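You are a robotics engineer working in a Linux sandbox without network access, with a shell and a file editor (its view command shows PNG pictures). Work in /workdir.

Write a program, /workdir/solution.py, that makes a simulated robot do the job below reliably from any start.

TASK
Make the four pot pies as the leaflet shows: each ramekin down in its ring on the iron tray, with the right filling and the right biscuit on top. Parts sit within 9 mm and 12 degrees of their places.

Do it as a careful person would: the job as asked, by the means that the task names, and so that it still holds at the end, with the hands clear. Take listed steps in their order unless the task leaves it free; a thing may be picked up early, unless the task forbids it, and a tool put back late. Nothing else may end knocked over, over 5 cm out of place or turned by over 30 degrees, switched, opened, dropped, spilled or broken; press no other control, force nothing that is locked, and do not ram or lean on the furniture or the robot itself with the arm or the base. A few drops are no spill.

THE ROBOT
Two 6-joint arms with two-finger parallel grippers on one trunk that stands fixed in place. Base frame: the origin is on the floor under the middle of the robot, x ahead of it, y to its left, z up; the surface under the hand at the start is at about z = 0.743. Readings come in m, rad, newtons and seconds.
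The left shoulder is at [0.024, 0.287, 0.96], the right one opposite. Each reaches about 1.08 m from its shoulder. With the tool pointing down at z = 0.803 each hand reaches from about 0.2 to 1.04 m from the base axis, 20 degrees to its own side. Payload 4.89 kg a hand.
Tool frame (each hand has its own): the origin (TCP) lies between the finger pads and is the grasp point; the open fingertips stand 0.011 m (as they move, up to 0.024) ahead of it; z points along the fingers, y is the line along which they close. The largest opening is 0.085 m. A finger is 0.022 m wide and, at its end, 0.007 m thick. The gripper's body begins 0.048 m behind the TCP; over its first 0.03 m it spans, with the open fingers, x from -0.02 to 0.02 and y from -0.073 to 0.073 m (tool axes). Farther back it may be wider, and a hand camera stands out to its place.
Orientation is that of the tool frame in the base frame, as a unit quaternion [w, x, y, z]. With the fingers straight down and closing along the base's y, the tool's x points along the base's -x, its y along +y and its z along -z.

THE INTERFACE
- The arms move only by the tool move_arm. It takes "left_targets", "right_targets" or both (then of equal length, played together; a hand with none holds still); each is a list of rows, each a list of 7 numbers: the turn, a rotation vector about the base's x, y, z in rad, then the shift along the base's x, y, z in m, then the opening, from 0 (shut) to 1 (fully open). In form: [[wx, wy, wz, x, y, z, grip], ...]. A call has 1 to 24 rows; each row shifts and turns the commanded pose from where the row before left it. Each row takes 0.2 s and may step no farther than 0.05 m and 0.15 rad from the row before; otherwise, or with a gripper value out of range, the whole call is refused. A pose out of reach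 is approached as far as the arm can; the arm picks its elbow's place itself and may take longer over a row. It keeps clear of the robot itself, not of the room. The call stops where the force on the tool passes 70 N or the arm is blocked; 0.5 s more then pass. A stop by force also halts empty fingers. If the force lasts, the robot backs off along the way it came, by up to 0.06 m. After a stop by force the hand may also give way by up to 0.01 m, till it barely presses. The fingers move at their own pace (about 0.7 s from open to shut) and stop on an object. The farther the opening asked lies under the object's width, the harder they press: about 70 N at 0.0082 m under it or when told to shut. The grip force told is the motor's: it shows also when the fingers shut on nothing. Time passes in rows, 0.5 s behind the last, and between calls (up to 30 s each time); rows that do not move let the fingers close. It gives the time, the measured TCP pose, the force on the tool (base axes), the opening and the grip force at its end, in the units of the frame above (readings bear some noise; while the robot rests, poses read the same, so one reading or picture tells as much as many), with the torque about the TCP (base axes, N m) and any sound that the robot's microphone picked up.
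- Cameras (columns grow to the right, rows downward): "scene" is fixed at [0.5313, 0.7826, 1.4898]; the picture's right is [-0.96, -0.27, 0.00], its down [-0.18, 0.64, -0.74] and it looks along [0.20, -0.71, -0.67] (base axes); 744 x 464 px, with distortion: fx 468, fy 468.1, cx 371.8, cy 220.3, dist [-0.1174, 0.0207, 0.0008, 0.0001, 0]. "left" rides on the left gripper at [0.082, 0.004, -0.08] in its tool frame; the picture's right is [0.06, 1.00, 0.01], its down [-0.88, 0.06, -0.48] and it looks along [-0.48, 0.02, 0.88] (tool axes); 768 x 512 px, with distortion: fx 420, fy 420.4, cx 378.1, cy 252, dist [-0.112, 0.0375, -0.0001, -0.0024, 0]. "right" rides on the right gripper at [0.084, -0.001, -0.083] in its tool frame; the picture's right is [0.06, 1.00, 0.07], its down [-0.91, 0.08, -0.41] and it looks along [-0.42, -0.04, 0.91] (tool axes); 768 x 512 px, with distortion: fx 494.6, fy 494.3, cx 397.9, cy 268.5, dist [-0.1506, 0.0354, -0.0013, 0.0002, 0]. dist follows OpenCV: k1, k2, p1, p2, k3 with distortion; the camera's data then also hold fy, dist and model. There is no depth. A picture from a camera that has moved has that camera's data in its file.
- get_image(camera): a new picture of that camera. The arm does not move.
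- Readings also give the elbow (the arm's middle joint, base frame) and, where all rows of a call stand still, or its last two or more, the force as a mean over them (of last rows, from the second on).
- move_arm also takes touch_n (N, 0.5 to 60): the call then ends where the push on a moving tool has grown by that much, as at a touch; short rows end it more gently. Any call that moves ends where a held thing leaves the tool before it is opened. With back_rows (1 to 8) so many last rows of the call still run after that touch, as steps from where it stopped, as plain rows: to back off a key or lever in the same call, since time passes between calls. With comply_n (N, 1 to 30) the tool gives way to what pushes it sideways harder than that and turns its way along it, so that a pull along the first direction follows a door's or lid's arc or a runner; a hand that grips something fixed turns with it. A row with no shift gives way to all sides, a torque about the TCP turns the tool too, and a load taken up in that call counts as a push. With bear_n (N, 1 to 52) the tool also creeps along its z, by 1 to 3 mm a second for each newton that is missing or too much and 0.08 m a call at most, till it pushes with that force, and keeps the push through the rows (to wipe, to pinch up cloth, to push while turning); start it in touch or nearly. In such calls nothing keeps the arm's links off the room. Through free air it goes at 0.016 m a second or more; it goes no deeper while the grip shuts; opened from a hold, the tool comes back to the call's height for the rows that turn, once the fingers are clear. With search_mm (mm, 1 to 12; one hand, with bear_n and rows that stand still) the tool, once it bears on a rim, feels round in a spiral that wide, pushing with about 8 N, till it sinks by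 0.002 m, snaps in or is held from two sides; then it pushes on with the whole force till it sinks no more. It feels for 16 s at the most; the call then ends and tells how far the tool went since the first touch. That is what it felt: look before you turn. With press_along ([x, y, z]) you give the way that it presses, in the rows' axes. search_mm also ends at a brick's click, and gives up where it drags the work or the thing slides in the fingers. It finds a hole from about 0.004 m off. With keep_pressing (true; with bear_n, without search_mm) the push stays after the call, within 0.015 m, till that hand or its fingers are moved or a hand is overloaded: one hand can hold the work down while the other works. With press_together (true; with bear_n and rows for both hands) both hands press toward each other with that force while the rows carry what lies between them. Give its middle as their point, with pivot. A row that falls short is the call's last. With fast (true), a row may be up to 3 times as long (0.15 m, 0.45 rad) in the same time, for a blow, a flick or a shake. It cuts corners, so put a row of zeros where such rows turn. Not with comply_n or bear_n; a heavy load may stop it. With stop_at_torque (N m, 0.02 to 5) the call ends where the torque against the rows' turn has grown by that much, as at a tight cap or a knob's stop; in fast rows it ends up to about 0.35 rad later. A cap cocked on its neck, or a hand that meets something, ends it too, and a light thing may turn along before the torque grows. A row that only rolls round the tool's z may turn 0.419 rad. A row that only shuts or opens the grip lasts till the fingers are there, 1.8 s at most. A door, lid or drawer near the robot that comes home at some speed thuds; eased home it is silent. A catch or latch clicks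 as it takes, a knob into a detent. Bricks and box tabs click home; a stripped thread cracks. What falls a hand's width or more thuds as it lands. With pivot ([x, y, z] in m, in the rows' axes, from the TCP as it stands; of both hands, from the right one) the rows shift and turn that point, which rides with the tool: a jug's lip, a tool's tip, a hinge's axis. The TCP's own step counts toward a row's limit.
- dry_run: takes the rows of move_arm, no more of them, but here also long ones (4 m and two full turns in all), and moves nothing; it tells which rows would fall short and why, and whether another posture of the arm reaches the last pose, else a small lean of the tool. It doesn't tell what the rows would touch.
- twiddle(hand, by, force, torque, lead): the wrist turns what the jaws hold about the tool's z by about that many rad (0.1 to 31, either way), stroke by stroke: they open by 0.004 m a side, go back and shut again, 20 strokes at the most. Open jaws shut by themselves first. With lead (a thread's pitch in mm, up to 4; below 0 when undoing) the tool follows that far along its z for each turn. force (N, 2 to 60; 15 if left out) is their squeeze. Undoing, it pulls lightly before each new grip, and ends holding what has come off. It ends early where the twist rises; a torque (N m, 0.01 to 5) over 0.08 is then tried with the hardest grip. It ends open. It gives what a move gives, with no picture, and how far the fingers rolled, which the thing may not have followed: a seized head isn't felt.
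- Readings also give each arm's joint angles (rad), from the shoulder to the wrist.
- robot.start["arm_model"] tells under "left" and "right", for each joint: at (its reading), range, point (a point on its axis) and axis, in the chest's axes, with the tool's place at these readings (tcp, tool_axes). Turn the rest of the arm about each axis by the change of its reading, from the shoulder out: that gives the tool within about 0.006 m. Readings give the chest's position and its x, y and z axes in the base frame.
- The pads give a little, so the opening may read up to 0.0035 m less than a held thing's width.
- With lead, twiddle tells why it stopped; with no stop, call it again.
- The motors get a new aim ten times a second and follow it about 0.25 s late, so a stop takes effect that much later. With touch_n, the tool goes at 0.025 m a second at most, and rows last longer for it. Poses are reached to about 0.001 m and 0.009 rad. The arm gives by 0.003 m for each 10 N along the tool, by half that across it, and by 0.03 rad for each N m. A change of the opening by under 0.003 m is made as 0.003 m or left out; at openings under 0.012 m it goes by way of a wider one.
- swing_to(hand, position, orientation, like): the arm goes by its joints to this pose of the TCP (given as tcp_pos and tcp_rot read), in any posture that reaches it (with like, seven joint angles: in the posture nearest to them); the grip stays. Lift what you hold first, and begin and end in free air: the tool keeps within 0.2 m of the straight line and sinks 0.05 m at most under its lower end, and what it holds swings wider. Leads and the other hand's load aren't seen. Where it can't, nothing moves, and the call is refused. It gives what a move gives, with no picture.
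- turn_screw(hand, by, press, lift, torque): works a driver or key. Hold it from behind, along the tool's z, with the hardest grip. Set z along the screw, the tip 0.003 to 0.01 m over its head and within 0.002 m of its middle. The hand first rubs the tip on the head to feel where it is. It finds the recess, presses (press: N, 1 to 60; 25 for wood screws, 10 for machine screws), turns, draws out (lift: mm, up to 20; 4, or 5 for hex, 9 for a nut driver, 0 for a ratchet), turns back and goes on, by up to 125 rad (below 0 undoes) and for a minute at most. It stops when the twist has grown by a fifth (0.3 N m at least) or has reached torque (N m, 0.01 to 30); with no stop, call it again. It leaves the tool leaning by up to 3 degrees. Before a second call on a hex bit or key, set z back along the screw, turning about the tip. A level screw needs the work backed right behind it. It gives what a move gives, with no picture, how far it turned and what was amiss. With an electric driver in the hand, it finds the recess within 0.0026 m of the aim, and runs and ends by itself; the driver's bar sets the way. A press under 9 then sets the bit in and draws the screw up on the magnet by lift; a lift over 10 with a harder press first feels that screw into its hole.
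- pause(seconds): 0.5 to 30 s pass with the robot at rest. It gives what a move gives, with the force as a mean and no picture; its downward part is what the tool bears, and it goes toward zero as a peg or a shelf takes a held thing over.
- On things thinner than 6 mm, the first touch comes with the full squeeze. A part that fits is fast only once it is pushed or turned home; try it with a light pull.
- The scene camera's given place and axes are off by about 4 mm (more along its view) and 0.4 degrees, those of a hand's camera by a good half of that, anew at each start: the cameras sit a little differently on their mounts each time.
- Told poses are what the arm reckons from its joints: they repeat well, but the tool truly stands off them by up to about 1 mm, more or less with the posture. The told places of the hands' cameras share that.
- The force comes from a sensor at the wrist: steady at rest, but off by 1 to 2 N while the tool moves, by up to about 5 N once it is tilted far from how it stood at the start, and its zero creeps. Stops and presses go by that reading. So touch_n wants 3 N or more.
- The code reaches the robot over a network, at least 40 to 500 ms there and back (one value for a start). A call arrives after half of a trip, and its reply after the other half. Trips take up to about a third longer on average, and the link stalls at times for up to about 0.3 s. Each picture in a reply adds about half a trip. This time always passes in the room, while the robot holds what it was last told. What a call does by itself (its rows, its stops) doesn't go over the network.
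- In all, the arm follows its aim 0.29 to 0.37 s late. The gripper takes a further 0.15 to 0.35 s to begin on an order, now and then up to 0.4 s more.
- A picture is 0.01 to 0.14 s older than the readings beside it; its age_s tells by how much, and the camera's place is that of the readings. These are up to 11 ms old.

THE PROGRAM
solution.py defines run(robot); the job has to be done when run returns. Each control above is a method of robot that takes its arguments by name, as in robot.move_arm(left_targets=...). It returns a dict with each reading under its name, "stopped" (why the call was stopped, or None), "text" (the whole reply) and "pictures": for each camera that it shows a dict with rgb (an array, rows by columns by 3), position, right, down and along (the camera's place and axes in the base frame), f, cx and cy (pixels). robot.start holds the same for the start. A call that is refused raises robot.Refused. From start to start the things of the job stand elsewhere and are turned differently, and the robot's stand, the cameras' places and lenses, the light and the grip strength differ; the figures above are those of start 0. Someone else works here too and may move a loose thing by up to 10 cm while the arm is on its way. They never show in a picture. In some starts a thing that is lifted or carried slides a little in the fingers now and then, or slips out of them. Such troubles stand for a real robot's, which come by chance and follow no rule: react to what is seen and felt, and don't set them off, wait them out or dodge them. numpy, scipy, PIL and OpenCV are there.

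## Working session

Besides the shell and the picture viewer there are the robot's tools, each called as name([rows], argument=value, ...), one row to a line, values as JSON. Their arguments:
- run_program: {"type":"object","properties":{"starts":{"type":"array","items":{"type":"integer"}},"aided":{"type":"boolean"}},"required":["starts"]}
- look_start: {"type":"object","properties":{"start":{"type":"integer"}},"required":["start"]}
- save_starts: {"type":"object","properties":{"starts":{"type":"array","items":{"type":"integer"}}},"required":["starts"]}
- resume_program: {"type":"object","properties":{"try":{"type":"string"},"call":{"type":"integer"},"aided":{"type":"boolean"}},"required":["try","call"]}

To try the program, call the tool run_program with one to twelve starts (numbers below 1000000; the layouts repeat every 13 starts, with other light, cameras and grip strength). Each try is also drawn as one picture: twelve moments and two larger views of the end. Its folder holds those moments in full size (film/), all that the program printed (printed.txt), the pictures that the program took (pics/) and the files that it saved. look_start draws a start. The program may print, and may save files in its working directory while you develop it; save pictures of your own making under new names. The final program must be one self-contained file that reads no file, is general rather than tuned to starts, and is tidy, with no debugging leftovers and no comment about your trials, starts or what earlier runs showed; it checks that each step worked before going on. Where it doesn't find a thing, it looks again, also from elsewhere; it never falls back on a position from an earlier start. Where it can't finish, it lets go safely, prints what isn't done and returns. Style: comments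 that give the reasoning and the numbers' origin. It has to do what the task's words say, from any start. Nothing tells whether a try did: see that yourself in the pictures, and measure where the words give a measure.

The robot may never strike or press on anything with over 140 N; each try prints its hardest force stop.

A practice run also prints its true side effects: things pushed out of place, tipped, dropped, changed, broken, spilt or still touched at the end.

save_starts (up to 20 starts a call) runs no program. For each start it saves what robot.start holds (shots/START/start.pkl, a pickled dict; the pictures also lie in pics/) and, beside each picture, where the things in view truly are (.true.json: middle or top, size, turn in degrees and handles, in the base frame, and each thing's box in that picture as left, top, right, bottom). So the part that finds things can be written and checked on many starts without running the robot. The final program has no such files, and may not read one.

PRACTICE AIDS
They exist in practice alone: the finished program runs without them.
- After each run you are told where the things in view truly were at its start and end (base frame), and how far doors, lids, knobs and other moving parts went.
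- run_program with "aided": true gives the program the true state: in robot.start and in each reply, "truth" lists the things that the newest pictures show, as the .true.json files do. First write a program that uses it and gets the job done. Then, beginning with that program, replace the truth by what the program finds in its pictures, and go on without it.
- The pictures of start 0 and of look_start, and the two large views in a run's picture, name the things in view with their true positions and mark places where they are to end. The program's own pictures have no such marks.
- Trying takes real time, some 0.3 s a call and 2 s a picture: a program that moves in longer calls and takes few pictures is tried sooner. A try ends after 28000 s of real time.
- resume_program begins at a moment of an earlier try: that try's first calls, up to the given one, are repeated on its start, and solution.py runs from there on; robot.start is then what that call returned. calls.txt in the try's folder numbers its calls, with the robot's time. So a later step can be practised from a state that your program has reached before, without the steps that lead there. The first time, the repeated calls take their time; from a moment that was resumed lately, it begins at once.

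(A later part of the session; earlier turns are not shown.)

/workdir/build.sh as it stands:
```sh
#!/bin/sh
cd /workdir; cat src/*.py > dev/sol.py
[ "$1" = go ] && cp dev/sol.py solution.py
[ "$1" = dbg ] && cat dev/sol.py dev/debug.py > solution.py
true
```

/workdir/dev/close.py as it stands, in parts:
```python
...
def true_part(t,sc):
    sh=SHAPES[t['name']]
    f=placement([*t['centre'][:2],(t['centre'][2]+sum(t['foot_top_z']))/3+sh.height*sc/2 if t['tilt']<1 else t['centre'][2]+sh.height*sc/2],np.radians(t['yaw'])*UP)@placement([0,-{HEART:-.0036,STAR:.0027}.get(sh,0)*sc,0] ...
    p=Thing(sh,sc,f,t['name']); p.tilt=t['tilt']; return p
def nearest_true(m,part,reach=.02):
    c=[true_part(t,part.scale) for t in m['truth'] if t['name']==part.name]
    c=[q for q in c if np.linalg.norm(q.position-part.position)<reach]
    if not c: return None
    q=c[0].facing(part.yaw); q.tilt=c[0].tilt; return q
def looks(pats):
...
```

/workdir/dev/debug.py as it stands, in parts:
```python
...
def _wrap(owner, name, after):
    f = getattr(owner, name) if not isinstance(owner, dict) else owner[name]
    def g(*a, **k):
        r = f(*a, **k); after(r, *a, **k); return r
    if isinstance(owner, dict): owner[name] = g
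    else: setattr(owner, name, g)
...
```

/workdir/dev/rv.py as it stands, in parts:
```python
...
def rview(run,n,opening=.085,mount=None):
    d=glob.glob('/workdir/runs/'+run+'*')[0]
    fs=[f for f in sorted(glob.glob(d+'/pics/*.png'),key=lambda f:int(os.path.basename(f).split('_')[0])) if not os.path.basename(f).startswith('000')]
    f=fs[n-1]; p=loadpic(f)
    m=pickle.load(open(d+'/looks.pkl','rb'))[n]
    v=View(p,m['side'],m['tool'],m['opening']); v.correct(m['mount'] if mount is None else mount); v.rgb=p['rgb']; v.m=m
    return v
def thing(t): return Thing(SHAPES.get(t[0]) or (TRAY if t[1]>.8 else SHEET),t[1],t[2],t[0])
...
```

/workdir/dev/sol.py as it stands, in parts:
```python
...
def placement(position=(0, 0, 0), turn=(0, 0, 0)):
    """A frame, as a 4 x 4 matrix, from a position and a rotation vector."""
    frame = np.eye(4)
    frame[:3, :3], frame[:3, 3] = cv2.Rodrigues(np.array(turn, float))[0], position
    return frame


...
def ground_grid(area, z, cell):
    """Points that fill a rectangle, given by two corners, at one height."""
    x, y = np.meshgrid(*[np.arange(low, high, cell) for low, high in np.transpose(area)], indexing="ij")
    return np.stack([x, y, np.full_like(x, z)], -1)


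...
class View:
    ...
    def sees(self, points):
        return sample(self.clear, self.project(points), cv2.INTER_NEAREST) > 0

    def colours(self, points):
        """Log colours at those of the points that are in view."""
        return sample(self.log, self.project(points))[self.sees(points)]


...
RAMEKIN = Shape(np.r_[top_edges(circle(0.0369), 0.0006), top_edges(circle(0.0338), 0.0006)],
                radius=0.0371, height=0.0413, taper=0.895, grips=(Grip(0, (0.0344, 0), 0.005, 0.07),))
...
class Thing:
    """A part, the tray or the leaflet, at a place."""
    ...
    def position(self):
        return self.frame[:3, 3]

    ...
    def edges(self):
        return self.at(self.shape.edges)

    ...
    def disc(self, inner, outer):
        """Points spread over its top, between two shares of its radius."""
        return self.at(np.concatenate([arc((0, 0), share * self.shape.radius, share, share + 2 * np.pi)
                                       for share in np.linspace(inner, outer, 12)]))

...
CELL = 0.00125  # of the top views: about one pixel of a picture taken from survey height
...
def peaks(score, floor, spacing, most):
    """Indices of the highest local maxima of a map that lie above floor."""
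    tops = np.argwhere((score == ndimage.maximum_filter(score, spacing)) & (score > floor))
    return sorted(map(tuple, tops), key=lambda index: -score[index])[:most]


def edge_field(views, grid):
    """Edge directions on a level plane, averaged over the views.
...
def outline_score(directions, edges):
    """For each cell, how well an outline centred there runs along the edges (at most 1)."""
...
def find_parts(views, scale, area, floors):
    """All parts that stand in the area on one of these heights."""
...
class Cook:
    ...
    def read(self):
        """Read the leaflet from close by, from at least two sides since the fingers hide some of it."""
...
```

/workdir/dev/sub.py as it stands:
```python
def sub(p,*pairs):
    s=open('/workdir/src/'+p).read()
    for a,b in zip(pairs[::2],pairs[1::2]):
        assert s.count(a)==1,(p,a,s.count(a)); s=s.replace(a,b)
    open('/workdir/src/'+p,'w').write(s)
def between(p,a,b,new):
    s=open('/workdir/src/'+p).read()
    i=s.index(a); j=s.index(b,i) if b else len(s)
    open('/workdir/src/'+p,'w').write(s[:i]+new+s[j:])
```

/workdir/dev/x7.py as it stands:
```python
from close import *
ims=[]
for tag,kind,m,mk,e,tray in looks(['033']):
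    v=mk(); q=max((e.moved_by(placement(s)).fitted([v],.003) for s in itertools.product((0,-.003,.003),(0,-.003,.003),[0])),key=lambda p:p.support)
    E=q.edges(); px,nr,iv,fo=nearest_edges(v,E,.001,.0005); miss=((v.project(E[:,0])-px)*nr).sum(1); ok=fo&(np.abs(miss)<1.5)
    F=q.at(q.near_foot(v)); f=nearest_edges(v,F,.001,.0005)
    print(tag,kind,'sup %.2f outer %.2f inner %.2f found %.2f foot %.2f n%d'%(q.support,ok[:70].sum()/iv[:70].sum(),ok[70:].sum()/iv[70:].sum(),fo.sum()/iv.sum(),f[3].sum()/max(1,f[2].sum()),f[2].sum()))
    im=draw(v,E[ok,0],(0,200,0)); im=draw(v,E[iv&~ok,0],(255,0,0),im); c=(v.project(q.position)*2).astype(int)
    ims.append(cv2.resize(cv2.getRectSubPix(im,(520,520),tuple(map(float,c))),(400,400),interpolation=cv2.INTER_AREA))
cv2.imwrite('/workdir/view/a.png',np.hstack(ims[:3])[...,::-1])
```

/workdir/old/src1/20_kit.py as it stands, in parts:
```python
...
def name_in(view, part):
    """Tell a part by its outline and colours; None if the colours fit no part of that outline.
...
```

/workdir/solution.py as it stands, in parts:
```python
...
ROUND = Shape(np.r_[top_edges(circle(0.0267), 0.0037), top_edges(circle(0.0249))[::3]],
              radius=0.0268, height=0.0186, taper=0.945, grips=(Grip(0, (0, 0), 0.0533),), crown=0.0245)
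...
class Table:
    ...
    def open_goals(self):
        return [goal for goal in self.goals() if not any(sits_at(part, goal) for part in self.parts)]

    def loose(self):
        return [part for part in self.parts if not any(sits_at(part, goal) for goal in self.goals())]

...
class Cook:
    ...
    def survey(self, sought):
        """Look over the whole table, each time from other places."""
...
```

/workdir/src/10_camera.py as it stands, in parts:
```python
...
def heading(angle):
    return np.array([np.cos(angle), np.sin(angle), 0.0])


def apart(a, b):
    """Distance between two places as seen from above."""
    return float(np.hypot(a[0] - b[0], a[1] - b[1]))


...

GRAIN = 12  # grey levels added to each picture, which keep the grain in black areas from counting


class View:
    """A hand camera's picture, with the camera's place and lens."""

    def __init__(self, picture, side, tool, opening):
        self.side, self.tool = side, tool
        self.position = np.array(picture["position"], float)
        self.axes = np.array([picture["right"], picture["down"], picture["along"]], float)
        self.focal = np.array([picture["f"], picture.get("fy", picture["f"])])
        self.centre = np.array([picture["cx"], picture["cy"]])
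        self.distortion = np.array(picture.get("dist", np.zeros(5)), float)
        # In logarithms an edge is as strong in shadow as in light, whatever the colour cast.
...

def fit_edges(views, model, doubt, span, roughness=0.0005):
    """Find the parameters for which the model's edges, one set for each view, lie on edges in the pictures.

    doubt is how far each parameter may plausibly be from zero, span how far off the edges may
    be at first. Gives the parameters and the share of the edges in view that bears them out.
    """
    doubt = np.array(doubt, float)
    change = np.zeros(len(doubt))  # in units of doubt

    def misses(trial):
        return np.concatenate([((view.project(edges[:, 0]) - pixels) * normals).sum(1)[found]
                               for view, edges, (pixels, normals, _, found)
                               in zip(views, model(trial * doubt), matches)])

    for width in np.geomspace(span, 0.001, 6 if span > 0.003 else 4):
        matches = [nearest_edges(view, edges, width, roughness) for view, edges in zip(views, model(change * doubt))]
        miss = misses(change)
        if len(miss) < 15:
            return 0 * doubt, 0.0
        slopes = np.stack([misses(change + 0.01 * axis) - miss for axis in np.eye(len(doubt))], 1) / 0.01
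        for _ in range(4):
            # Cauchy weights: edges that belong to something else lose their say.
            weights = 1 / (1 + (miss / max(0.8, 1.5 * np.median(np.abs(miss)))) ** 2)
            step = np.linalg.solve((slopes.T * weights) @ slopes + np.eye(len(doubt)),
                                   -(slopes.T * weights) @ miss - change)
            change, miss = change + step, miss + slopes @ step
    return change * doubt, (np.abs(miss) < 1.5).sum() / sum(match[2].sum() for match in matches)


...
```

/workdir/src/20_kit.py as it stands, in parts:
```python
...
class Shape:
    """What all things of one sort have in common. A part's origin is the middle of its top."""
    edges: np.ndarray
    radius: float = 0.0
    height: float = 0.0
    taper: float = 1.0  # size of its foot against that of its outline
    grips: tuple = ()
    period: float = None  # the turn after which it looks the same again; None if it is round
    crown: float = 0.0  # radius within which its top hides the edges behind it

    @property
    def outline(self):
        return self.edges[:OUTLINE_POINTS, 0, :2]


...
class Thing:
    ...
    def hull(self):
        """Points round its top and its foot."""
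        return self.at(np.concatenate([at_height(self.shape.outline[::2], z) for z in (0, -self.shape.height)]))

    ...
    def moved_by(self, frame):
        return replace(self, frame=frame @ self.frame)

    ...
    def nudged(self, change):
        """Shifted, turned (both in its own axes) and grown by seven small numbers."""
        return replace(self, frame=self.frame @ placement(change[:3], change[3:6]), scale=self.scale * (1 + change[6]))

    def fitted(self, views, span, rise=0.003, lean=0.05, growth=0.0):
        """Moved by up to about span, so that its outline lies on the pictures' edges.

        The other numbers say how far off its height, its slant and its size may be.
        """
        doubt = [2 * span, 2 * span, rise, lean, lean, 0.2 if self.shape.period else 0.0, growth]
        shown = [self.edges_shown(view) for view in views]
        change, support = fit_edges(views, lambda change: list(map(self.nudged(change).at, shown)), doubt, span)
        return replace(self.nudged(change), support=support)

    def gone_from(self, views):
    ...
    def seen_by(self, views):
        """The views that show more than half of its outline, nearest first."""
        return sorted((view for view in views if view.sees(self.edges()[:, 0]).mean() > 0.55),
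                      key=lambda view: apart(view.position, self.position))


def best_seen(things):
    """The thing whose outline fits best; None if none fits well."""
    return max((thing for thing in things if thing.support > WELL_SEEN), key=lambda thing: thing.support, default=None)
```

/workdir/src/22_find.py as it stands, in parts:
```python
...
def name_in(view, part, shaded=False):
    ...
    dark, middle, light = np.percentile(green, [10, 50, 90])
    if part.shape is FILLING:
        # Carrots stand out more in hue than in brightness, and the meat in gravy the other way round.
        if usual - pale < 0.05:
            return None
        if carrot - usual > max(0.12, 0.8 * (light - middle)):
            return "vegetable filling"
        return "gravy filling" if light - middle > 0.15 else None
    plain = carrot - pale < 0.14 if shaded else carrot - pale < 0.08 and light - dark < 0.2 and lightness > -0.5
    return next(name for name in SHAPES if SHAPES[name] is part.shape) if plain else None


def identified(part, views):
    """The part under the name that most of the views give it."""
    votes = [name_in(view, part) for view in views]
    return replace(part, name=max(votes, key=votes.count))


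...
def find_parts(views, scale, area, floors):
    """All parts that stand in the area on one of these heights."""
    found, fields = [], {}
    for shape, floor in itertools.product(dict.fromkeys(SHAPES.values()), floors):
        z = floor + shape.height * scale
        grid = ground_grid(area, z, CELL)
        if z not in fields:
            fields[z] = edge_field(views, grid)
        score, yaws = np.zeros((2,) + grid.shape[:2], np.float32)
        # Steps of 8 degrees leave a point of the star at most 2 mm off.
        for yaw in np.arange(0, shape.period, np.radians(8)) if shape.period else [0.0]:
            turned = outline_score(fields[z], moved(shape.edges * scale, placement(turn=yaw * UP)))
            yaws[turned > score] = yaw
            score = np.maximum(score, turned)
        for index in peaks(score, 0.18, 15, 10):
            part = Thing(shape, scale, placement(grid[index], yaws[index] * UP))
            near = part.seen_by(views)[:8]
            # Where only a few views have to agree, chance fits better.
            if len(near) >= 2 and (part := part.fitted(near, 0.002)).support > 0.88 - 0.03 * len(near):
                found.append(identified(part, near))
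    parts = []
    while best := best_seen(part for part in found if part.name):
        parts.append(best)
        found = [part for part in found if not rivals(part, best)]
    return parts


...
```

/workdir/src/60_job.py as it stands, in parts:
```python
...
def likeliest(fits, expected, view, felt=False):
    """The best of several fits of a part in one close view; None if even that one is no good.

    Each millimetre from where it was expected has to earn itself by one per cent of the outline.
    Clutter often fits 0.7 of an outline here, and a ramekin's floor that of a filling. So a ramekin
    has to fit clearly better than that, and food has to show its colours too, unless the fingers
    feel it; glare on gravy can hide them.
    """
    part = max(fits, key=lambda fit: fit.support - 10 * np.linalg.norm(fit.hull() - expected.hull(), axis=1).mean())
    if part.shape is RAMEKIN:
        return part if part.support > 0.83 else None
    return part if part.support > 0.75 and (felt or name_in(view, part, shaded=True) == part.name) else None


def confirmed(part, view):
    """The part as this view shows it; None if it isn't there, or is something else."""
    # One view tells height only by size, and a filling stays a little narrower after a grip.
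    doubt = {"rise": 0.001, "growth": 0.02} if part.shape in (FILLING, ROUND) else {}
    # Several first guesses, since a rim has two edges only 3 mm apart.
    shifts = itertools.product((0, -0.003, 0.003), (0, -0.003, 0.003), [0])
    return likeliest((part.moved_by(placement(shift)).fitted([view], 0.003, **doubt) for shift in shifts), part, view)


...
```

```bash
cd /workdir/dev; sed -n 60,69p ../src/20_kit.py; python x7.py; cat > x10.py <<'E'
from close import *
run='033_start9071'
V=[rview(run,k) for k in range(39,43)]
m=V[0].m; tray=thing(m['tray'])
for t in {tuple(t['centre']):t for v in V for t in v.m['truth'] if 'ramekin' in t['name']}.values():
    q=true_part(t,tray.scale); near=q.seen_by(V)
    if len(near)>1:
        f=q.fitted(near,.002); print(t['name'],len(near),'%.2f'%f.support,((f.position-q.position)*1000).round(1),[name_in(v,f) for v in near])
E
python x10.py
```

```text
# A ramekin is nearly as wide as the open hand, so it is held by its wall, which tapers by 4 degrees.
RAMEKIN = Shape(np.r_[top_edges(circle(0.0369), 0.0006), top_edges(circle(0.0338), 0.0006)],
                radius=0.0371, height=0.0413, taper=0.895, grips=(Grip(0, (0.0344, 0), 0.005, 0.07),))
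FILLING = Shape(top_edges(circle(0.02725), 0.0013),
                radius=0.0275, height=0.0273, taper=0.89, grips=(Grip(0, (0, 0), 0.055),))
# The upper edge of the round biscuit's bevel fades in some light, so it counts only a third.
ROUND = Shape(np.r_[top_edges(circle(0.0267), 0.0037), top_edges(circle(0.0249))[::3]],
              radius=0.0268, height=0.0186, taper=0.945, grips=(Grip(0, (0, 0), 0.0533),), crown=0.0245)
# Each of these grips has one pad on a straight side or on two points, so the biscuit can't swivel.
3/9071:31 pick sup 0.87 outer 0.93 inner 0.82 found 0.96 foot 1.00 n11
3/9071:32 held sup 0.88 outer 0.81 inner 0.94 found 0.92 foot 0.56 n16
3/9071:33 placed sup 0.80 outer 0.92 inner 0.70 found 0.94 foot 0.33 n12
3/9071:38 pick sup 0.82 outer 0.80 inner 0.85 found 0.95 foot 1.00 n7
white ramekin 4 0.87 [-0.  -1.4 -1.4] ['white ramekin', 'white ramekin', 'white ramekin', 'white ramekin']
red ramekin 4 0.84 [-1.2  0.2 -2.2] ['red ramekin', 'red ramekin', 'red ramekin', 'red ramekin']
blue ramekin 2 0.86 [-0.7  0.3 -2.1] ['blue ramekin', 'blue ramekin']
```

View /workdir/view/a.png

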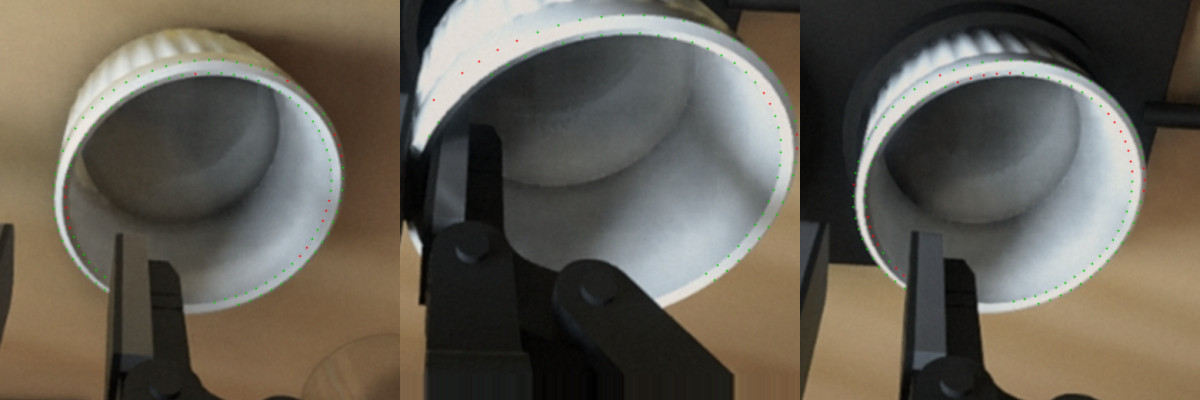

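```bash
cd /workdir/dev; cat rv.py t_neg.py; cat > x10.py <<'E'
from close import *
import sol
run='033_start9071'
V=[rview(run,k) for k in range(39,43)]
m=V[0].m; tray=thing(m['tray']); place=np.array([.674,.3728])
print([(t['name'],np.round(t['centre'],3)) for t in m['truth'] if 'ramekin' in t['name']])
f0=Thing.fitted
def fit(s,v,sp,**k):
    r=f0(s,v,sp,**k)
    if s.shape is RAMEKIN and r.support>.6: print((s.position*1000).round(),(r.position*1000).round(),len(v),'%.2f'%r.support)
    return r
Thing.fitted=fit
print([(p.name,p.position.round(3)) for p in find_parts(V,tray.scale,[place-.16,place+.16],tray.position[2]+np.array([0,.008,.018]))])
E
python x10.py
```

```text
"""views of a run's pictures; the tool frame is rebuilt from the camera's place"""
from cam import *
import glob,os,sol,re
from sol import *
np.set_printoptions(precision=2,suppress=True,linewidth=200)
def camframe(p):
    f=np.eye(4); f[:3,:3]=np.array([p['right'],p['down'],p['along']]).T; f[:3,3]=p['position']; return f
def rview(run,n,opening=.085,mount=None):
    d=glob.glob('/workdir/runs/'+run+'*')[0]
    fs=[f for f in sorted(glob.glob(d+'/pics/*.png'),key=lambda f:int(os.path.basename(f).split('_')[0])) if not os.path.basename(f).startswith('000')]
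    f=fs[n-1]; p=loadpic(f)
    m=pickle.load(open(d+'/looks.pkl','rb'))[n]
    v=View(p,m['side'],m['tool'],m['opening']); v.correct(m['mount'] if mount is None else mount); v.rgb=p['rgb']; v.m=m
    return v
def thing(t): return Thing(SHAPES.get(t[0]) or (TRAY if t[1]>.8 else SHEET),t[1],t[2],t[0])
def draw(v,pts,col,im=None,k=2):
    im=cv2.resize(v.rgb,None,fx=k,fy=k,interpolation=cv2.INTER_CUBIC) if im is None else im
    for p in (v.project(pts)+.5)*k-.5: cv2.circle(im,tuple(np.round(p).astype(int)),1,col,-1)
    return im
if os.environ.get('RND'):
    k=int(os.environ['RND']); ROUND.edges=np.r_[ROUND.edges[:70],ROUND.edges[70::k]] if k else ROUND.edges[:70]
from close import *
import sys
rng=np.random.default_rng(0); E={}
def add(k,*x): E.setdefault(k,[]).append(x)
def off(lo,hi): return placement(heading(rng.uniform(0,7))*rng.uniform(lo,hi))
for tag,kind,m,mk,e,tray in looks(sys.argv[1:]):
    q=nearest_true(m,e)
    if not q: continue
    v=mk(); nm=e.name.split()[-1] if 'ramekin' in e.name else e.name.split()[0]
    if kind!='held':
        for _ in range(4):
            g=e.moved_by(off(.015,.06)); p=g.fitted([v],.006)
            if apart(p.position,q.position)>.005: add('neg '+kind+' '+nm,v.sees(p.edges()[:,0]).sum(),p.support)
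    else:
        v.hide(e.hull())
        if e.shape is RAMEKIN:
            for p in m['parts']: v.hide(thing(p).hull())
            b=tray
        else: b=min((thing(p) for p in m['parts'] if 'ramekin' in p[0]),key=lambda p:apart(p.position,e.position))
        k='tray' if b is tray else 'rim'
        add('pos '+k,v.sees(b.edges()[:,0]).sum(),b.fitted([v],.003,rise=0,lean=0).support)
        for _ in range(6):
            g=b.moved_by(off(.012,.06)); add('neg '+k,v.sees(g.edges()[:,0]).sum(),g.fitted([v],.003,rise=0,lean=0).support)
for k in sorted(E):
    a=np.array(E[k]); print(f'{k:22}',len(a),'n',np.percentile(a[:,0],[0,10,50]),'sup',np.percentile(a[a[:,0]>=30,1],[0,10,50,90,100]))
print(np.array(sorted(E['pos tray']))[:12].T)
[('white ramekin', array([0.71, 0.39, 0.75])), ('white ramekin', array([0.86, 0.18, 0.76])), ('red ramekin', array([0.64, 0.54, 0.75])), ('blue ramekin', array([0.78, 0.53, 0.75]))]
[783. 529. 774.] [783. 529. 774.] 2 0.86
[705. 393. 782.] [706. 392. 781.] 4 0.64
[778. 527. 782.] [783. 529. 774.] 2 0.85
[640. 533. 782.] [641. 534. 781.] 4 0.62
[769. 523. 792.] [769. 523. 792.] 2 0.62
[('blue ramekin', array([0.78, 0.53, 0.77]))]
```

```bash
cd /workdir/dev; cat > x11.py <<'E'
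from close import *
run='033_start9071'
V=[rview(run,k) for k in range(39,43)]
m=V[0].m; tray=thing(m['tray']); place=np.array([.674,.3728]); sc=tray.scale
grid=ground_grid([place-.16,place+.16],tray.position[2]+RAMEKIN.height*sc,CELL)
F=edge_field(V,grid); S=outline_score(F,RAMEKIN.edges*sc)
for i in peaks(S,.1,15,5):
    p=Thing(RAMEKIN,sc,placement(grid[i])); n=p.seen_by(V); f=p.fitted(n,.002) if n else p
    print((grid[i]*1000).round(1),S[i].round(2),len(n),(f.position*1000).round(1),'%.2f'%f.support)
print([(true_part(t,sc).position*1000).round(1) for t in m['truth'] if 'ramekin' in t['name']])
a=np.clip(np.linalg.norm(F,axis=2)*255,0,255); b=np.clip(S*300,0,255)
cv2.imwrite('/workdir/view/a.png',cv2.resize(np.hstack([a,b]),None,fx=2,fy=2,interpolation=cv2.INTER_NEAREST))
E
python x11.py
```

```text
[709.  394.1 774.2] 0.88 4 [708.3 395.2 775.5] 0.55
[782.7 529.1 774.2] 0.41 2 [783.3 529.3 773.7] 0.86
[637.7 532.8 774.2] 0.3 4 [638.2 534.6 772. ] 0.46
[764.  517.8 774.2] 0.28 3 [764.5 517.  774.9] 0.52
[761.5 219.  774.2] 0.19 3 [762. 219. 774.] 0.38
[array([709. , 393. , 775.7]), array([856. , 178. , 781.1]), array([643. , 540. , 775.7]), array([784. , 529. , 775.7])][ WARN:0@0.483] global loadsave.cpp:1063 imwrite_ Unsupported depth image for selected encoder is fallbacked to CV_8U.
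```

View /workdir/view/a.png

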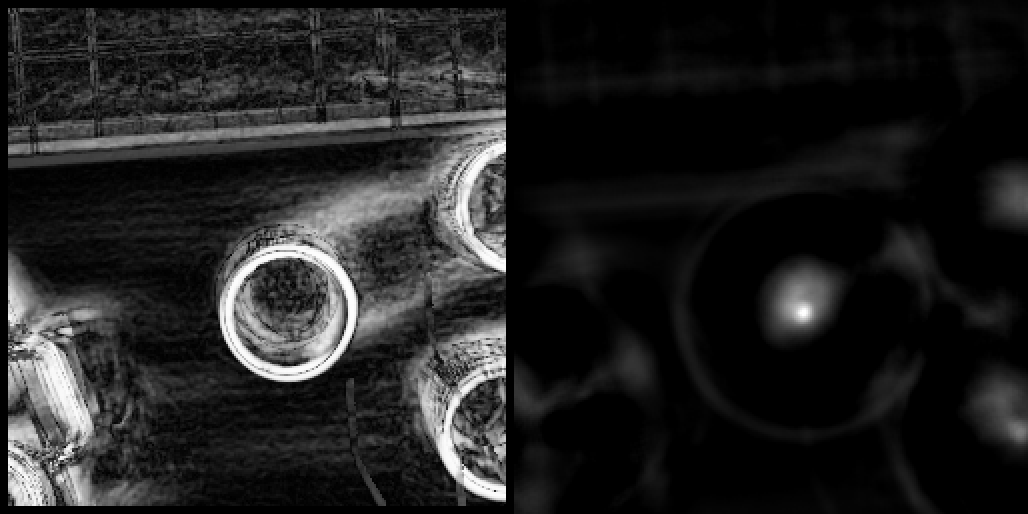

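```bash
cd /workdir/dev; python - <<'E'
from sub import *
sub('20_kit.py','''    crown: float = 0.0  # radius within which its top hides the edges behind it
''','''    crown: float = 0.0  # radius within which its top hides the edges behind it
    roughness: float = ROUGHNESS
''','''        change, support = fit_edges(views, lambda change: list(map(self.nudged(change).at, shown)), doubt, span)
''','''        change, support = fit_edges(views, lambda change: list(map(self.nudged(change).at, shown)),
                                    doubt, span, self.shape.roughness)
''','''    def fitted(self, views, span,''','''    def first_guesses(self):
        """Several places for a fit to set out from, since a rim has two edges only 3 mm apart."""
        return [self.moved_by(placement([x, y, 0])) for x, y in itertools.product((0, -0.003, 0.003), repeat=2)]

    def fitted(self, views, span,''')
sub('10_camera.py','roughness=0.0005','roughness=ROUGHNESS','''

class View:''','''ROUGHNESS = 0.0005  # how far a thing's edge in a close picture typically lies from its model


class View:'''.join(['','']) if False else '''

class View:''')
sub('10_camera.py','''from counting
''','''from counting
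ROUGHNESS = 0.0005  # how far a thing's edge in a close picture may well lie from its model
''')
sub('60_job.py','''    # Several first guesses, since a rim has two edges only 3 mm apart.
    shifts = itertools.product((0, -0.003, 0.003), (0, -0.003, 0.003), [0])
    return likeliest((part.moved_by(placement(shift)).fitted([view], 0.003, **doubt) for shift in shifts), part, view)
''','''    return likeliest((guess.fitted([view], 0.003, **doubt) for guess in part.first_guesses()), part, view)
''')
sub('22_find.py','''            near = part.seen_by(views)[:8]
            # Where only a few views have to agree, chance fits better.
            if len(near) >= 2 and (part := part.fitted(near, 0.002)).support > 0.88 - 0.03 * len(near):
                found.append(identified(part, near))
''','''            near = part.seen_by(views)[:8]
            guesses = part.first_guesses() if shape is RAMEKIN else [part]
            part = best_seen(guess.fitted(near, 0.002) for guess in guesses) if len(near) >= 2 else None
            # Where only a few views have to agree, chance fits better.
            if part and part.support > 0.88 - 0.03 * len(near):
                found.append(identified(part, near))
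''')
E
cd ..; ./build.sh; cd dev; cat > t_rim.py <<'E'
from close import *
import sys
rng=np.random.default_rng(0); E={}
def best(e,v): return max((g.fitted([v],.003) for g in e.first_guesses()),key=lambda f:f.support-10*np.linalg.norm(f.hull()-e.hull(),axis=1).mean())
for tag,kind,m,mk,e,tray in looks(sys.argv[1:]):
    if e.shape is not RAMEKIN or kind=='held' or not (q:=nearest_true(m,e)): continue
    v=mk(); G=[e.moved_by(placement(heading(rng.uniform(0,7))*d)) for d in (rng.uniform(.01,.02),rng.uniform(.02,.08))]
    for r in (.0005,.0007,.0009):
        RAMEKIN.roughness=r; p=best(e,v); E.setdefault(('pos',r),[]).append((p.support,apart(p.position,q.position)*1000,abs(p.position-q.position)[2]*1000,np.degrees(p.slant)))
        for g in G:
            p=best(g,v)
            if apart(p.position,q.position)>.006: E.setdefault(('neg',r),[]).append((p.support,0,0,0))
for k in sorted(E):
    a=np.array(E[k]); print(k,len(a),np.sort(a[:,0])[:7] if k[0]=='pos' else np.sort(a[:,0])[-7:],np.median(a[:,0]).round(2),a[:,1:].mean(0),a[:,1:].max(0))
E
time python t_rim.py 033 029 021 020 019
```

```text
('neg', 0.0005) 444 [0.79 0.8  0.8  0.81 0.82 0.84 0.85] 0.47 [0. 0. 0.] [0. 0. 0.]
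('neg', 0.0007) 443 [0.88 0.89 0.91 0.92 0.92 0.93 0.96] 0.57 [0. 0. 0.] [0. 0. 0.]
('neg', 0.0009) 444 [0.93 0.93 0.93 0.94 0.94 0.94 1.  ] 0.62 [0. 0. 0.] [0. 0. 0.]
('pos', 0.0005) 227 [0.8  0.82 0.85 0.87 0.9  0.91 0.91] 0.99 [0.81 0.64 0.33] [1.89 2.79 2.49]
('pos', 0.0007) 227 [0.9  0.91 0.92 0.93 0.94 0.94 0.95] 1.0 [0.82 0.66 0.37] [2.22 2.21 3.07]
('pos', 0.0009) 227 [0.93 0.93 0.95 0.95 0.95 0.96 0.96] 1.0 [0.83 0.67 0.36] [2.18 2.23 2.93]
real	2m20.236s
user	2m5.819s
sys	0m0.744s
```

```bash
cd /workdir/dev; python - <<'E'
s=open('t_rim.py').read()
s=s.replace("append((p.support,0,0,0))","append((p.support,apart(p.position,q.position)*1000,np.degrees(p.slant),v.sees(p.edges()[:,0]).sum(),(p.position-g.position)[2]*1000))").replace("(.0005,.0007,.0009)","(.0005,.0007)")
s+="\nfor r in (.0005,.0007): a=np.array(E['neg',r]); print(a[np.argsort(-a[:,0])[:14]].T)\n"
open('t_rim.py','w').write(s)
E
time python t_rim.py 033 029 021 020 019
```

```text
('neg', 0.0005) 444 [0.79 0.8  0.8  0.81 0.82 0.84 0.85] 0.47 [ 31.96   3.05 106.05  -0.42] [ 82.93  12.29 140.     5.49]
('neg', 0.0007) 443 [0.88 0.89 0.91 0.92 0.92 0.93 0.96] 0.57 [ 31.76   2.54 106.24  -0.43] [ 80.81  11.27 140.     4.47]
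('pos', 0.0005) 227 [0.8  0.82 0.85 0.87 0.9  0.91 0.91] 0.99 [0.81 0.64 0.33] [1.89 2.79 2.49]
('pos', 0.0007) 227 [0.9  0.91 0.92 0.93 0.94 0.94 0.95] 1.0 [0.82 0.66 0.37] [2.22 2.21 3.07]
[[  0.85   0.84   0.82   0.81   0.8    0.8    0.79   0.77   0.77   0.76   0.76   0.76   0.76   0.76]
 [ 71.72  55.51  12.91  63.19  70.45  74.01  18.22  47.28  13.49  18.69  11.82  19.14   9.3   57.89]
 [  4.17   0.92   5.25   2.25   2.33   1.58   1.87   2.3    1.51   1.58   1.95   0.36   1.65   5.1 ]
 [104.   122.   116.   140.    97.    25.   125.   137.   124.   140.   123.   127.   121.   140.  ]
 [  0.54  -0.02   1.53  -0.88  -0.13  -0.05   0.04  -0.92  -1.7   -0.42  -1.42   0.97   0.98   0.77]]
[[  0.96   0.93   0.92   0.92   0.91   0.89   0.88   0.88   0.88   0.87   0.87   0.86   0.86   0.86]
 [ 70.56  12.81  64.89   9.33  49.87  47.27  18.2   11.85  12.92  19.09  63.36  62.19  66.64  14.58]
 [  3.56   4.46   2.73   1.21   4.09   1.75   1.91   1.7    2.32   0.26   2.16   4.04   1.23   0.9 ]
 [104.   116.   140.   121.   140.   137.   125.   123.   114.   127.    31.   140.   102.   100.  ]
 [ -1.52   1.31   0.38   0.77  -0.09  -0.85   0.06  -1.33   0.59   0.87  -0.33  -1.15   1.26   1.06]]
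real	1m32.329s
user	1m26.718s
sys	0m0.411s
```

```bash
cd /workdir/dev; python - <<'E'
from sub import *
sub('20_kit.py','''    roughness: float = ROUGHNESS
''','','''list(map(self.nudged(change).at, shown)),
                                    doubt, span, self.shape.roughness)
''','''list(map(self.nudged(change).at, shown)), doubt, span)
''')
sub('10_camera.py','roughness=ROUGHNESS','roughness=0.0005','''ROUGHNESS = 0.0005  # how far a thing's edge in a close picture may well lie from its model
''','')
between('60_job.py','    Clutter often fits 0.7','\n\ndef confirmed','''    Clutter often fits 0.7 of an outline here, and a white rim in side light as little as 0.77.
    A ramekin's floor has the outline of a filling, so food has to show its colours too, unless
    the fingers feel it; glare on gravy can hide them.
    """
    part = max(fits, key=lambda fit: fit.support - 10 * np.linalg.norm(fit.hull() - expected.hull(), axis=1).mean())
    right_sort = felt or part.shape is RAMEKIN or name_in(view, part, shaded=True) == part.name
    return part if part.support > 0.74 and right_sort else None
''')
E
cd ..; ./build.sh; cd dev; time timeout 500 python t_around.py fresh 033 029 021 030 | cut -c1-400; cat debug.py | head -80
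```

```text
# ---- dev logging
import time as _time
np.set_printoptions(precision=1, suppress=True, linewidth=200)
def _wrap(owner, name, after):
    f = getattr(owner, name) if not isinstance(owner, dict) else owner[name]
    def g(*a, **k):
        r = f(*a, **k); after(r, *a, **k); return r
    if isinstance(owner, dict): owner[name] = g
    else: setattr(owner, name, g)
def _d(p, q):
    return 'None' if p is None else '%s yaw %.1f sl %.1f sup %.2f' % ((p.position - q.position) * 1000, np.degrees(wrap(p.yaw - q.yaw)), np.degrees(p.slant), p.support)
_G = globals(); _S = dict(pics=0, t=0, calls=0)
def _note(r, arm, reply):
    _S['t'] = reply['time_s']; _S['f'] = np.array(reply[arm.side + '_force']); _S['calls'] += 1
    if 'thud' in reply.get('text', '') or 'ound' in reply.get('text', ''): print('   SOUND', [l for l in reply['text'].split('\n') if 'thud' in l or 'ound' in l])
_wrap(Arm, 'note', _note)
def _pic(r, arm): _S['pics'] += 1; _S['calls'] += 1
_wrap(Arm, 'picture', _pic)
def _fol(r, arm, poses, *a, **k):
    e = arm.pose - poses[-1]
    if r or np.abs(e[:3]).max() > .002: print('   follow', e[:3] * 1000, np.degrees(e[3:]), _S['f'], r and r[:60])
_wrap(Arm, 'follow', _fol)
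_wrap(_G, 'confirmed', lambda r, part, view: (r or not _S['cook'].arm.load) and print('   conf', _S['pics'], _d(r, part), '' if r else (_d(q := part.fitted([view], .006), part), name_in(view, q, 2))))
_wrap(_G, 'find_load', lambda r, arm, view: print('   load pic', _S['pics'], _d(r, arm.load.moved_by(arm.tool)), 'F %.1f w %.1f' % (arm.squeeze, arm.opening * 1000)))
_H = []
_wrap(Arm, 'set_opening', lambda r, arm, o: _H.append((o, arm.opening, arm.squeeze)))
_wrap(Arm, 'steady_squeeze', lambda r, arm: _H.append((_H.pop()[0], arm.opening, r)))
_wrap(Arm, 'play', lambda r, arm, rows, **k: r and not np.any(rows) and print('   SOUND still call stopped', r[:70]))
_grip = grip
def grip(arm, part, width):
    _H.clear(); _grip(arm, part, width)
    if part.shape is not RAMEKIN: print('   grip', ' '.join('%.1f/%.1f/F%.1f' % ((width - a) * 1000, (width - b) * 1000, f) for a, b, f in _H[::2]), 'idle', max([0] + [h[2] for h in _H[1::2]]))
_wrap(Cook, 'read', lambda r, c: print('recipe', _S['pics'], [(n[:1] + n.split()[1][:1], round(np.degrees(t))) for _, n, t in r]))
_wrap(Cook, 'survey', lambda r, c, why: print("survey", why, c.table.tray and (c.table.tray.position * 1000, round(np.degrees(c.table.tray.yaw), 1), round(c.table.tray.scale, 3)), len(c.table.parts), [a.mount[:3] * 1000 for a in c.arms]))
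_wrap(Cook, 'look_around', lambda r, c, place: print('around', _S['pics'], place[:2] * 1000, len(c.table.parts), [(p.name, p.position * 1000, round(np.degrees(p.slant))) for p in c.table.loose() if apart(p.position, place) < .2]))
_wrap(Table, 'plan', lambda r, t, arms, part, goal: print('t %.0f call %d plan' % (_S['t'], _S['calls'] - 2), part.name, part.position * 1000, r and (r.arm.side, round(r.cost, 2), np.degrees(r.arm.pose_of(r.part.frame @ r.hold)[3:]), np.degrees(r.arm.pose_of(r.goal.frame @ r.hold)[3:4]))))
import pickle as _pk
_L = {}
def _t(t): return t and (t.name, t.scale, t.frame)
def _picture(arm):
    d = arm.robot.get_image(camera=arm.side); _S['pics'] += 1; _S['calls'] += 1
    T = _S['cook'].table
    _L[_S['pics']] = dict(side=arm.side, tool=arm.tool, opening=arm.opening, asked=arm.asked_opening, squeeze=arm.squeeze, mount=arm.mount, truth=d.get('truth'), load=_t(arm.load), tray=_t(T.tray), leaflet=_t(T.leaflet), parts=[_t(p) for p in T.parts], recipe=T.recipe, call=_S['calls'] - 2)
    return d['pictures'][arm.side]
Arm.picture = _picture
_wrap(Cook, '__init__', lambda r, c, robot: _S.update(cook=c))
_wrap(_G, 'confirmed', lambda r, part, view: _S['cook'].arm.load or _L[_S['pics']].update(expect=_t(part), seen=_t(r)))
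_wrap(_G, 'find_load', lambda r, arm, view: _L[_S['pics']].update(held=_t(r)))
_wrap(Cook, 'aim', lambda r, c, goal, view: _L[_S['pics']].update(goal=_t(goal), aim=_t(r)))
def _rec(r, c):
    _S['rec'] = _S.get('rec', 0) + 1
    if _S['rec'] > 4: raise Stuck('DEBUG CAP')
_wrap(Cook, 'recover', _rec)
MAX_SURVEYS = 2
_run = run
def run(robot):
    try: _run(robot)
    finally:
        _L['tall'] = _S['cook'].table.tall
        _pk.dump(_L, open('looks.pkl', 'wb'))
        print('cpu', _time.process_time()); print(' ' * 2500)
real	8m20.024s
user	7m38.535s
sys	0m0.680s
```

```bash
cd /workdir/dev; time timeout 200 python -u t_around.py fresh 033; grep -c '^around' ../runs/0{21,29,30}*/printed.txt | cut -d: -f2 | tr '\n' ' '; time timeout 200 python -u t_around.py fresh 029 | cut -c1-300
```

```text
033 9071 37 1 4 | 033 9071 42 3 1 | 
2 1 2 0 2 1 1 2 1 2 1 1 2 2 2 3 3 1 4 2 4 6 5 2 029 47 70 7 4 miss star biscuit(4) EXTRA blue ramekin [876. -20. 778.] 0.99 EXTRA blue ramekin [775. -47. 777.] 0.98 | 
029 50 70 8 4 EXTRA blue ramekin [869.  60. 778.] 0.99 EXTRA blue ramekin [761.  54. 777.] 0.95 | 
029 52 38 2 0 | 029 52 75 8 4 EXTRA blue ramekin [913. -27. 788.] 1.00 EXTRA blue ramekin [873.  70. 788.] 0.99 | 
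029 58 41 1 0 | 029 58 75 8 4 EXTRA blue ramekin [806. 129. 797.] 0.98 EXTRA blue ramekin [708.  74. 796.] 0.97 | 
029 59 62 3 0 | 029 59 75 8 4 EXTRA blue ramekin [906.  16. 790.] 1.00 EXTRA blue ramekin [892. 132. 791.] 1.00 | 
029 60 35 2 1 | 029 60 40 2 1 | 029 60 80 8 4 | 
029 61 35 2 4 | 029 61 79 8 4 EXTRA blue ramekin [926. -28. 785.] 1.00 EXTRA blue ramekin [ 893. -126.  785.] 1.00 | 
029 62 70 8 4 EXTRA blue ramekin [899.  69. 779.] 0.98 EXTRA blue ramekin [856. 178. 780.] 0.97 | 
real	0m19.912s
user	0m19.841s
sys	0m0.137s

real	2m21.366s
user	2m21.275s
sys	0m0.098s
```

```bash
cd /workdir/dev; python - <<'E'
from sub import *
sub('22_find.py','''            guesses = part.first_guesses() if shape is RAMEKIN else [part]
''','''            clear_rim = shape is RAMEKIN and score[index] > 0.4
            guesses = part.first_guesses() if clear_rim else [part]
''')
E
cd ..; ./build.sh; cd dev; time python t_around.py fresh 033; cat > x10.py <<'E'
from close import *
run='029_start47'
V=[rview(run,k) for k in range(67,71)]
m=V[0].m; tray=thing(m['tray'])
for t in {tuple(t['centre']):t for v in V for t in v.m['truth'] if 'biscuit' in t['name']}.values():
    q=true_part(t,tray.scale); near=q.seen_by(V)
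    f=q.fitted(near,.002); print(t['name'],len(near),'%.2f'%f.support,((f.position-q.position)*1000).round(1),[name_in(v,f) for v in near])
    for view in near:
        points=f.disc(.1,.45 if f.shape.period else .8); points=points[view.sees(points)]; face=view.colours(points)
        ramp=np.c_[points[:,:2]-f.position[:2],np.ones(len(points))]; red,green,_=(face-ramp@np.linalg.lstsq(ramp,face,rcond=None)[0]).T
        print('   %.2f %.3f %.3f'%(np.median(face[:,0])-np.percentile(view.log[::8,::8,0],85),np.ptp(np.percentile(red-green,[4,94])),np.ptp(np.percentile(green,[10,90]))),end='')
    print()
cv2.imwrite('/workdir/view/a.png',V[0].rgb[...,::-1])
E
python x10.py
```

```text
033 9071 37 1 4 | 033 9071 42 2 1 | 
round biscuit 4 0.92 [-0.1  0.2 -0.6] ['round biscuit', 'round biscuit', 'round biscuit', 'round biscuit']
   -0.42 0.027 0.088   -0.38 0.030 0.087   -0.19 0.020 0.042   0.03 0.014 0.023
round biscuit 4 0.95 [ 0.3  0.7 -0.7] ['round biscuit', 'round biscuit', 'round biscuit', 'round biscuit']
   -0.16 0.016 0.035   0.05 0.009 0.018   0.05 0.009 0.020   0.03 0.010 0.022
heart biscuit 4 1.00 [ 0.3  0.3 -0.9] [None, 'heart biscuit', 'heart biscuit', 'heart biscuit']
   -0.67 0.014 0.021   -0.09 0.010 0.023   -0.01 0.010 0.020   0.07 0.009 0.020
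star biscuit 4 0.95 [ 0.2  0.6 -1.2] [None, 'star biscuit', None, 'star biscuit']
   -0.59 0.016 0.025   -0.22 0.011 0.025   -0.69 0.017 0.028   -0.13 0.007 0.031
real	0m17.138s
user	0m16.953s
sys	0m0.083s
```

View /workdir/view/a.png

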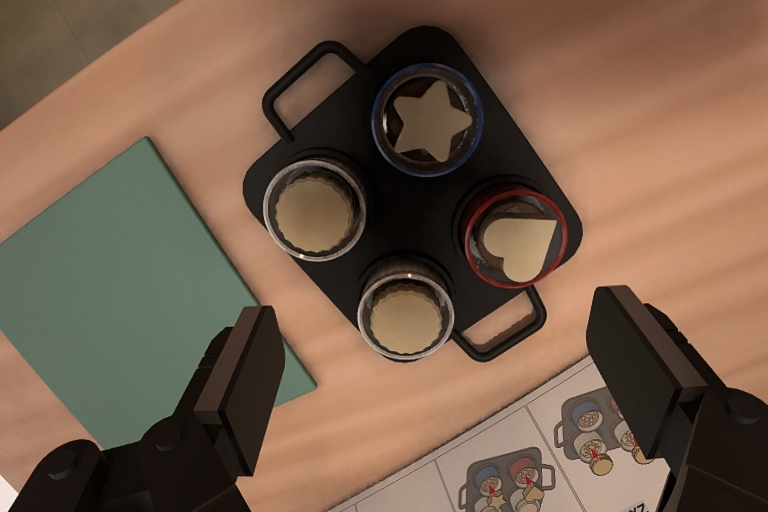

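```bash
cd /workdir/dev; python - <<'E'
from sub import *
sub('22_find.py','''            clear_rim = shape is RAMEKIN and score[index] > 0.4
            guesses = part.first_guesses() if clear_rim else [part]
''','''            guesses = part.first_guesses() if shape is RAMEKIN else [part]
''','''    plain = carrot - pale < 0.14 if shaded else carrot - pale < 0.08 and light - dark < 0.2 and lightness > -0.5
''','''    bright = lightness > (-0.5 if part.shape is ROUND else -1.0)  # many other things are round and plain
    plain = carrot - pale < 0.14 if shaded else carrot - pale < 0.08 and light - dark < 0.2 and bright
''')
E
cd ..; ./build.sh; ./build.sh dbg; cat >> solution.py <<'E'
MAX_SURVEYS = 5
def _again(r, c, plan, goal):
    n = 12 - len(c.table.open_goals())
    if n in (4, 10) and n not in _S:
        _S[n] = 1; print('first pic', _S['pics'] + 1); c.survey('test')
        print('   loose', [p.name for p in c.table.loose()], 'open', len(c.table.open_goals()))
_wrap(Cook, 'put', _again)
E
cd dev; python replay.py 020_start44 | tail -2
```

```text
cpu 31.145138733
                                                                                                                                                                                                                                                                                                                                                                                                                                                                                                                                                                                                                                                                                                                                                                                                                                                                                                                                                                                                                                                                                                                                                                                                                                                                                                                                                             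                                                                                                                                                                                                                                                                                                                                                                                                                                                                                                                                                                                                                                                                                                                                                                                                                                                                                                                                                                                                                                                                                                                                                                                                                                       
replay left the record at picture 43 (9.000)
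```

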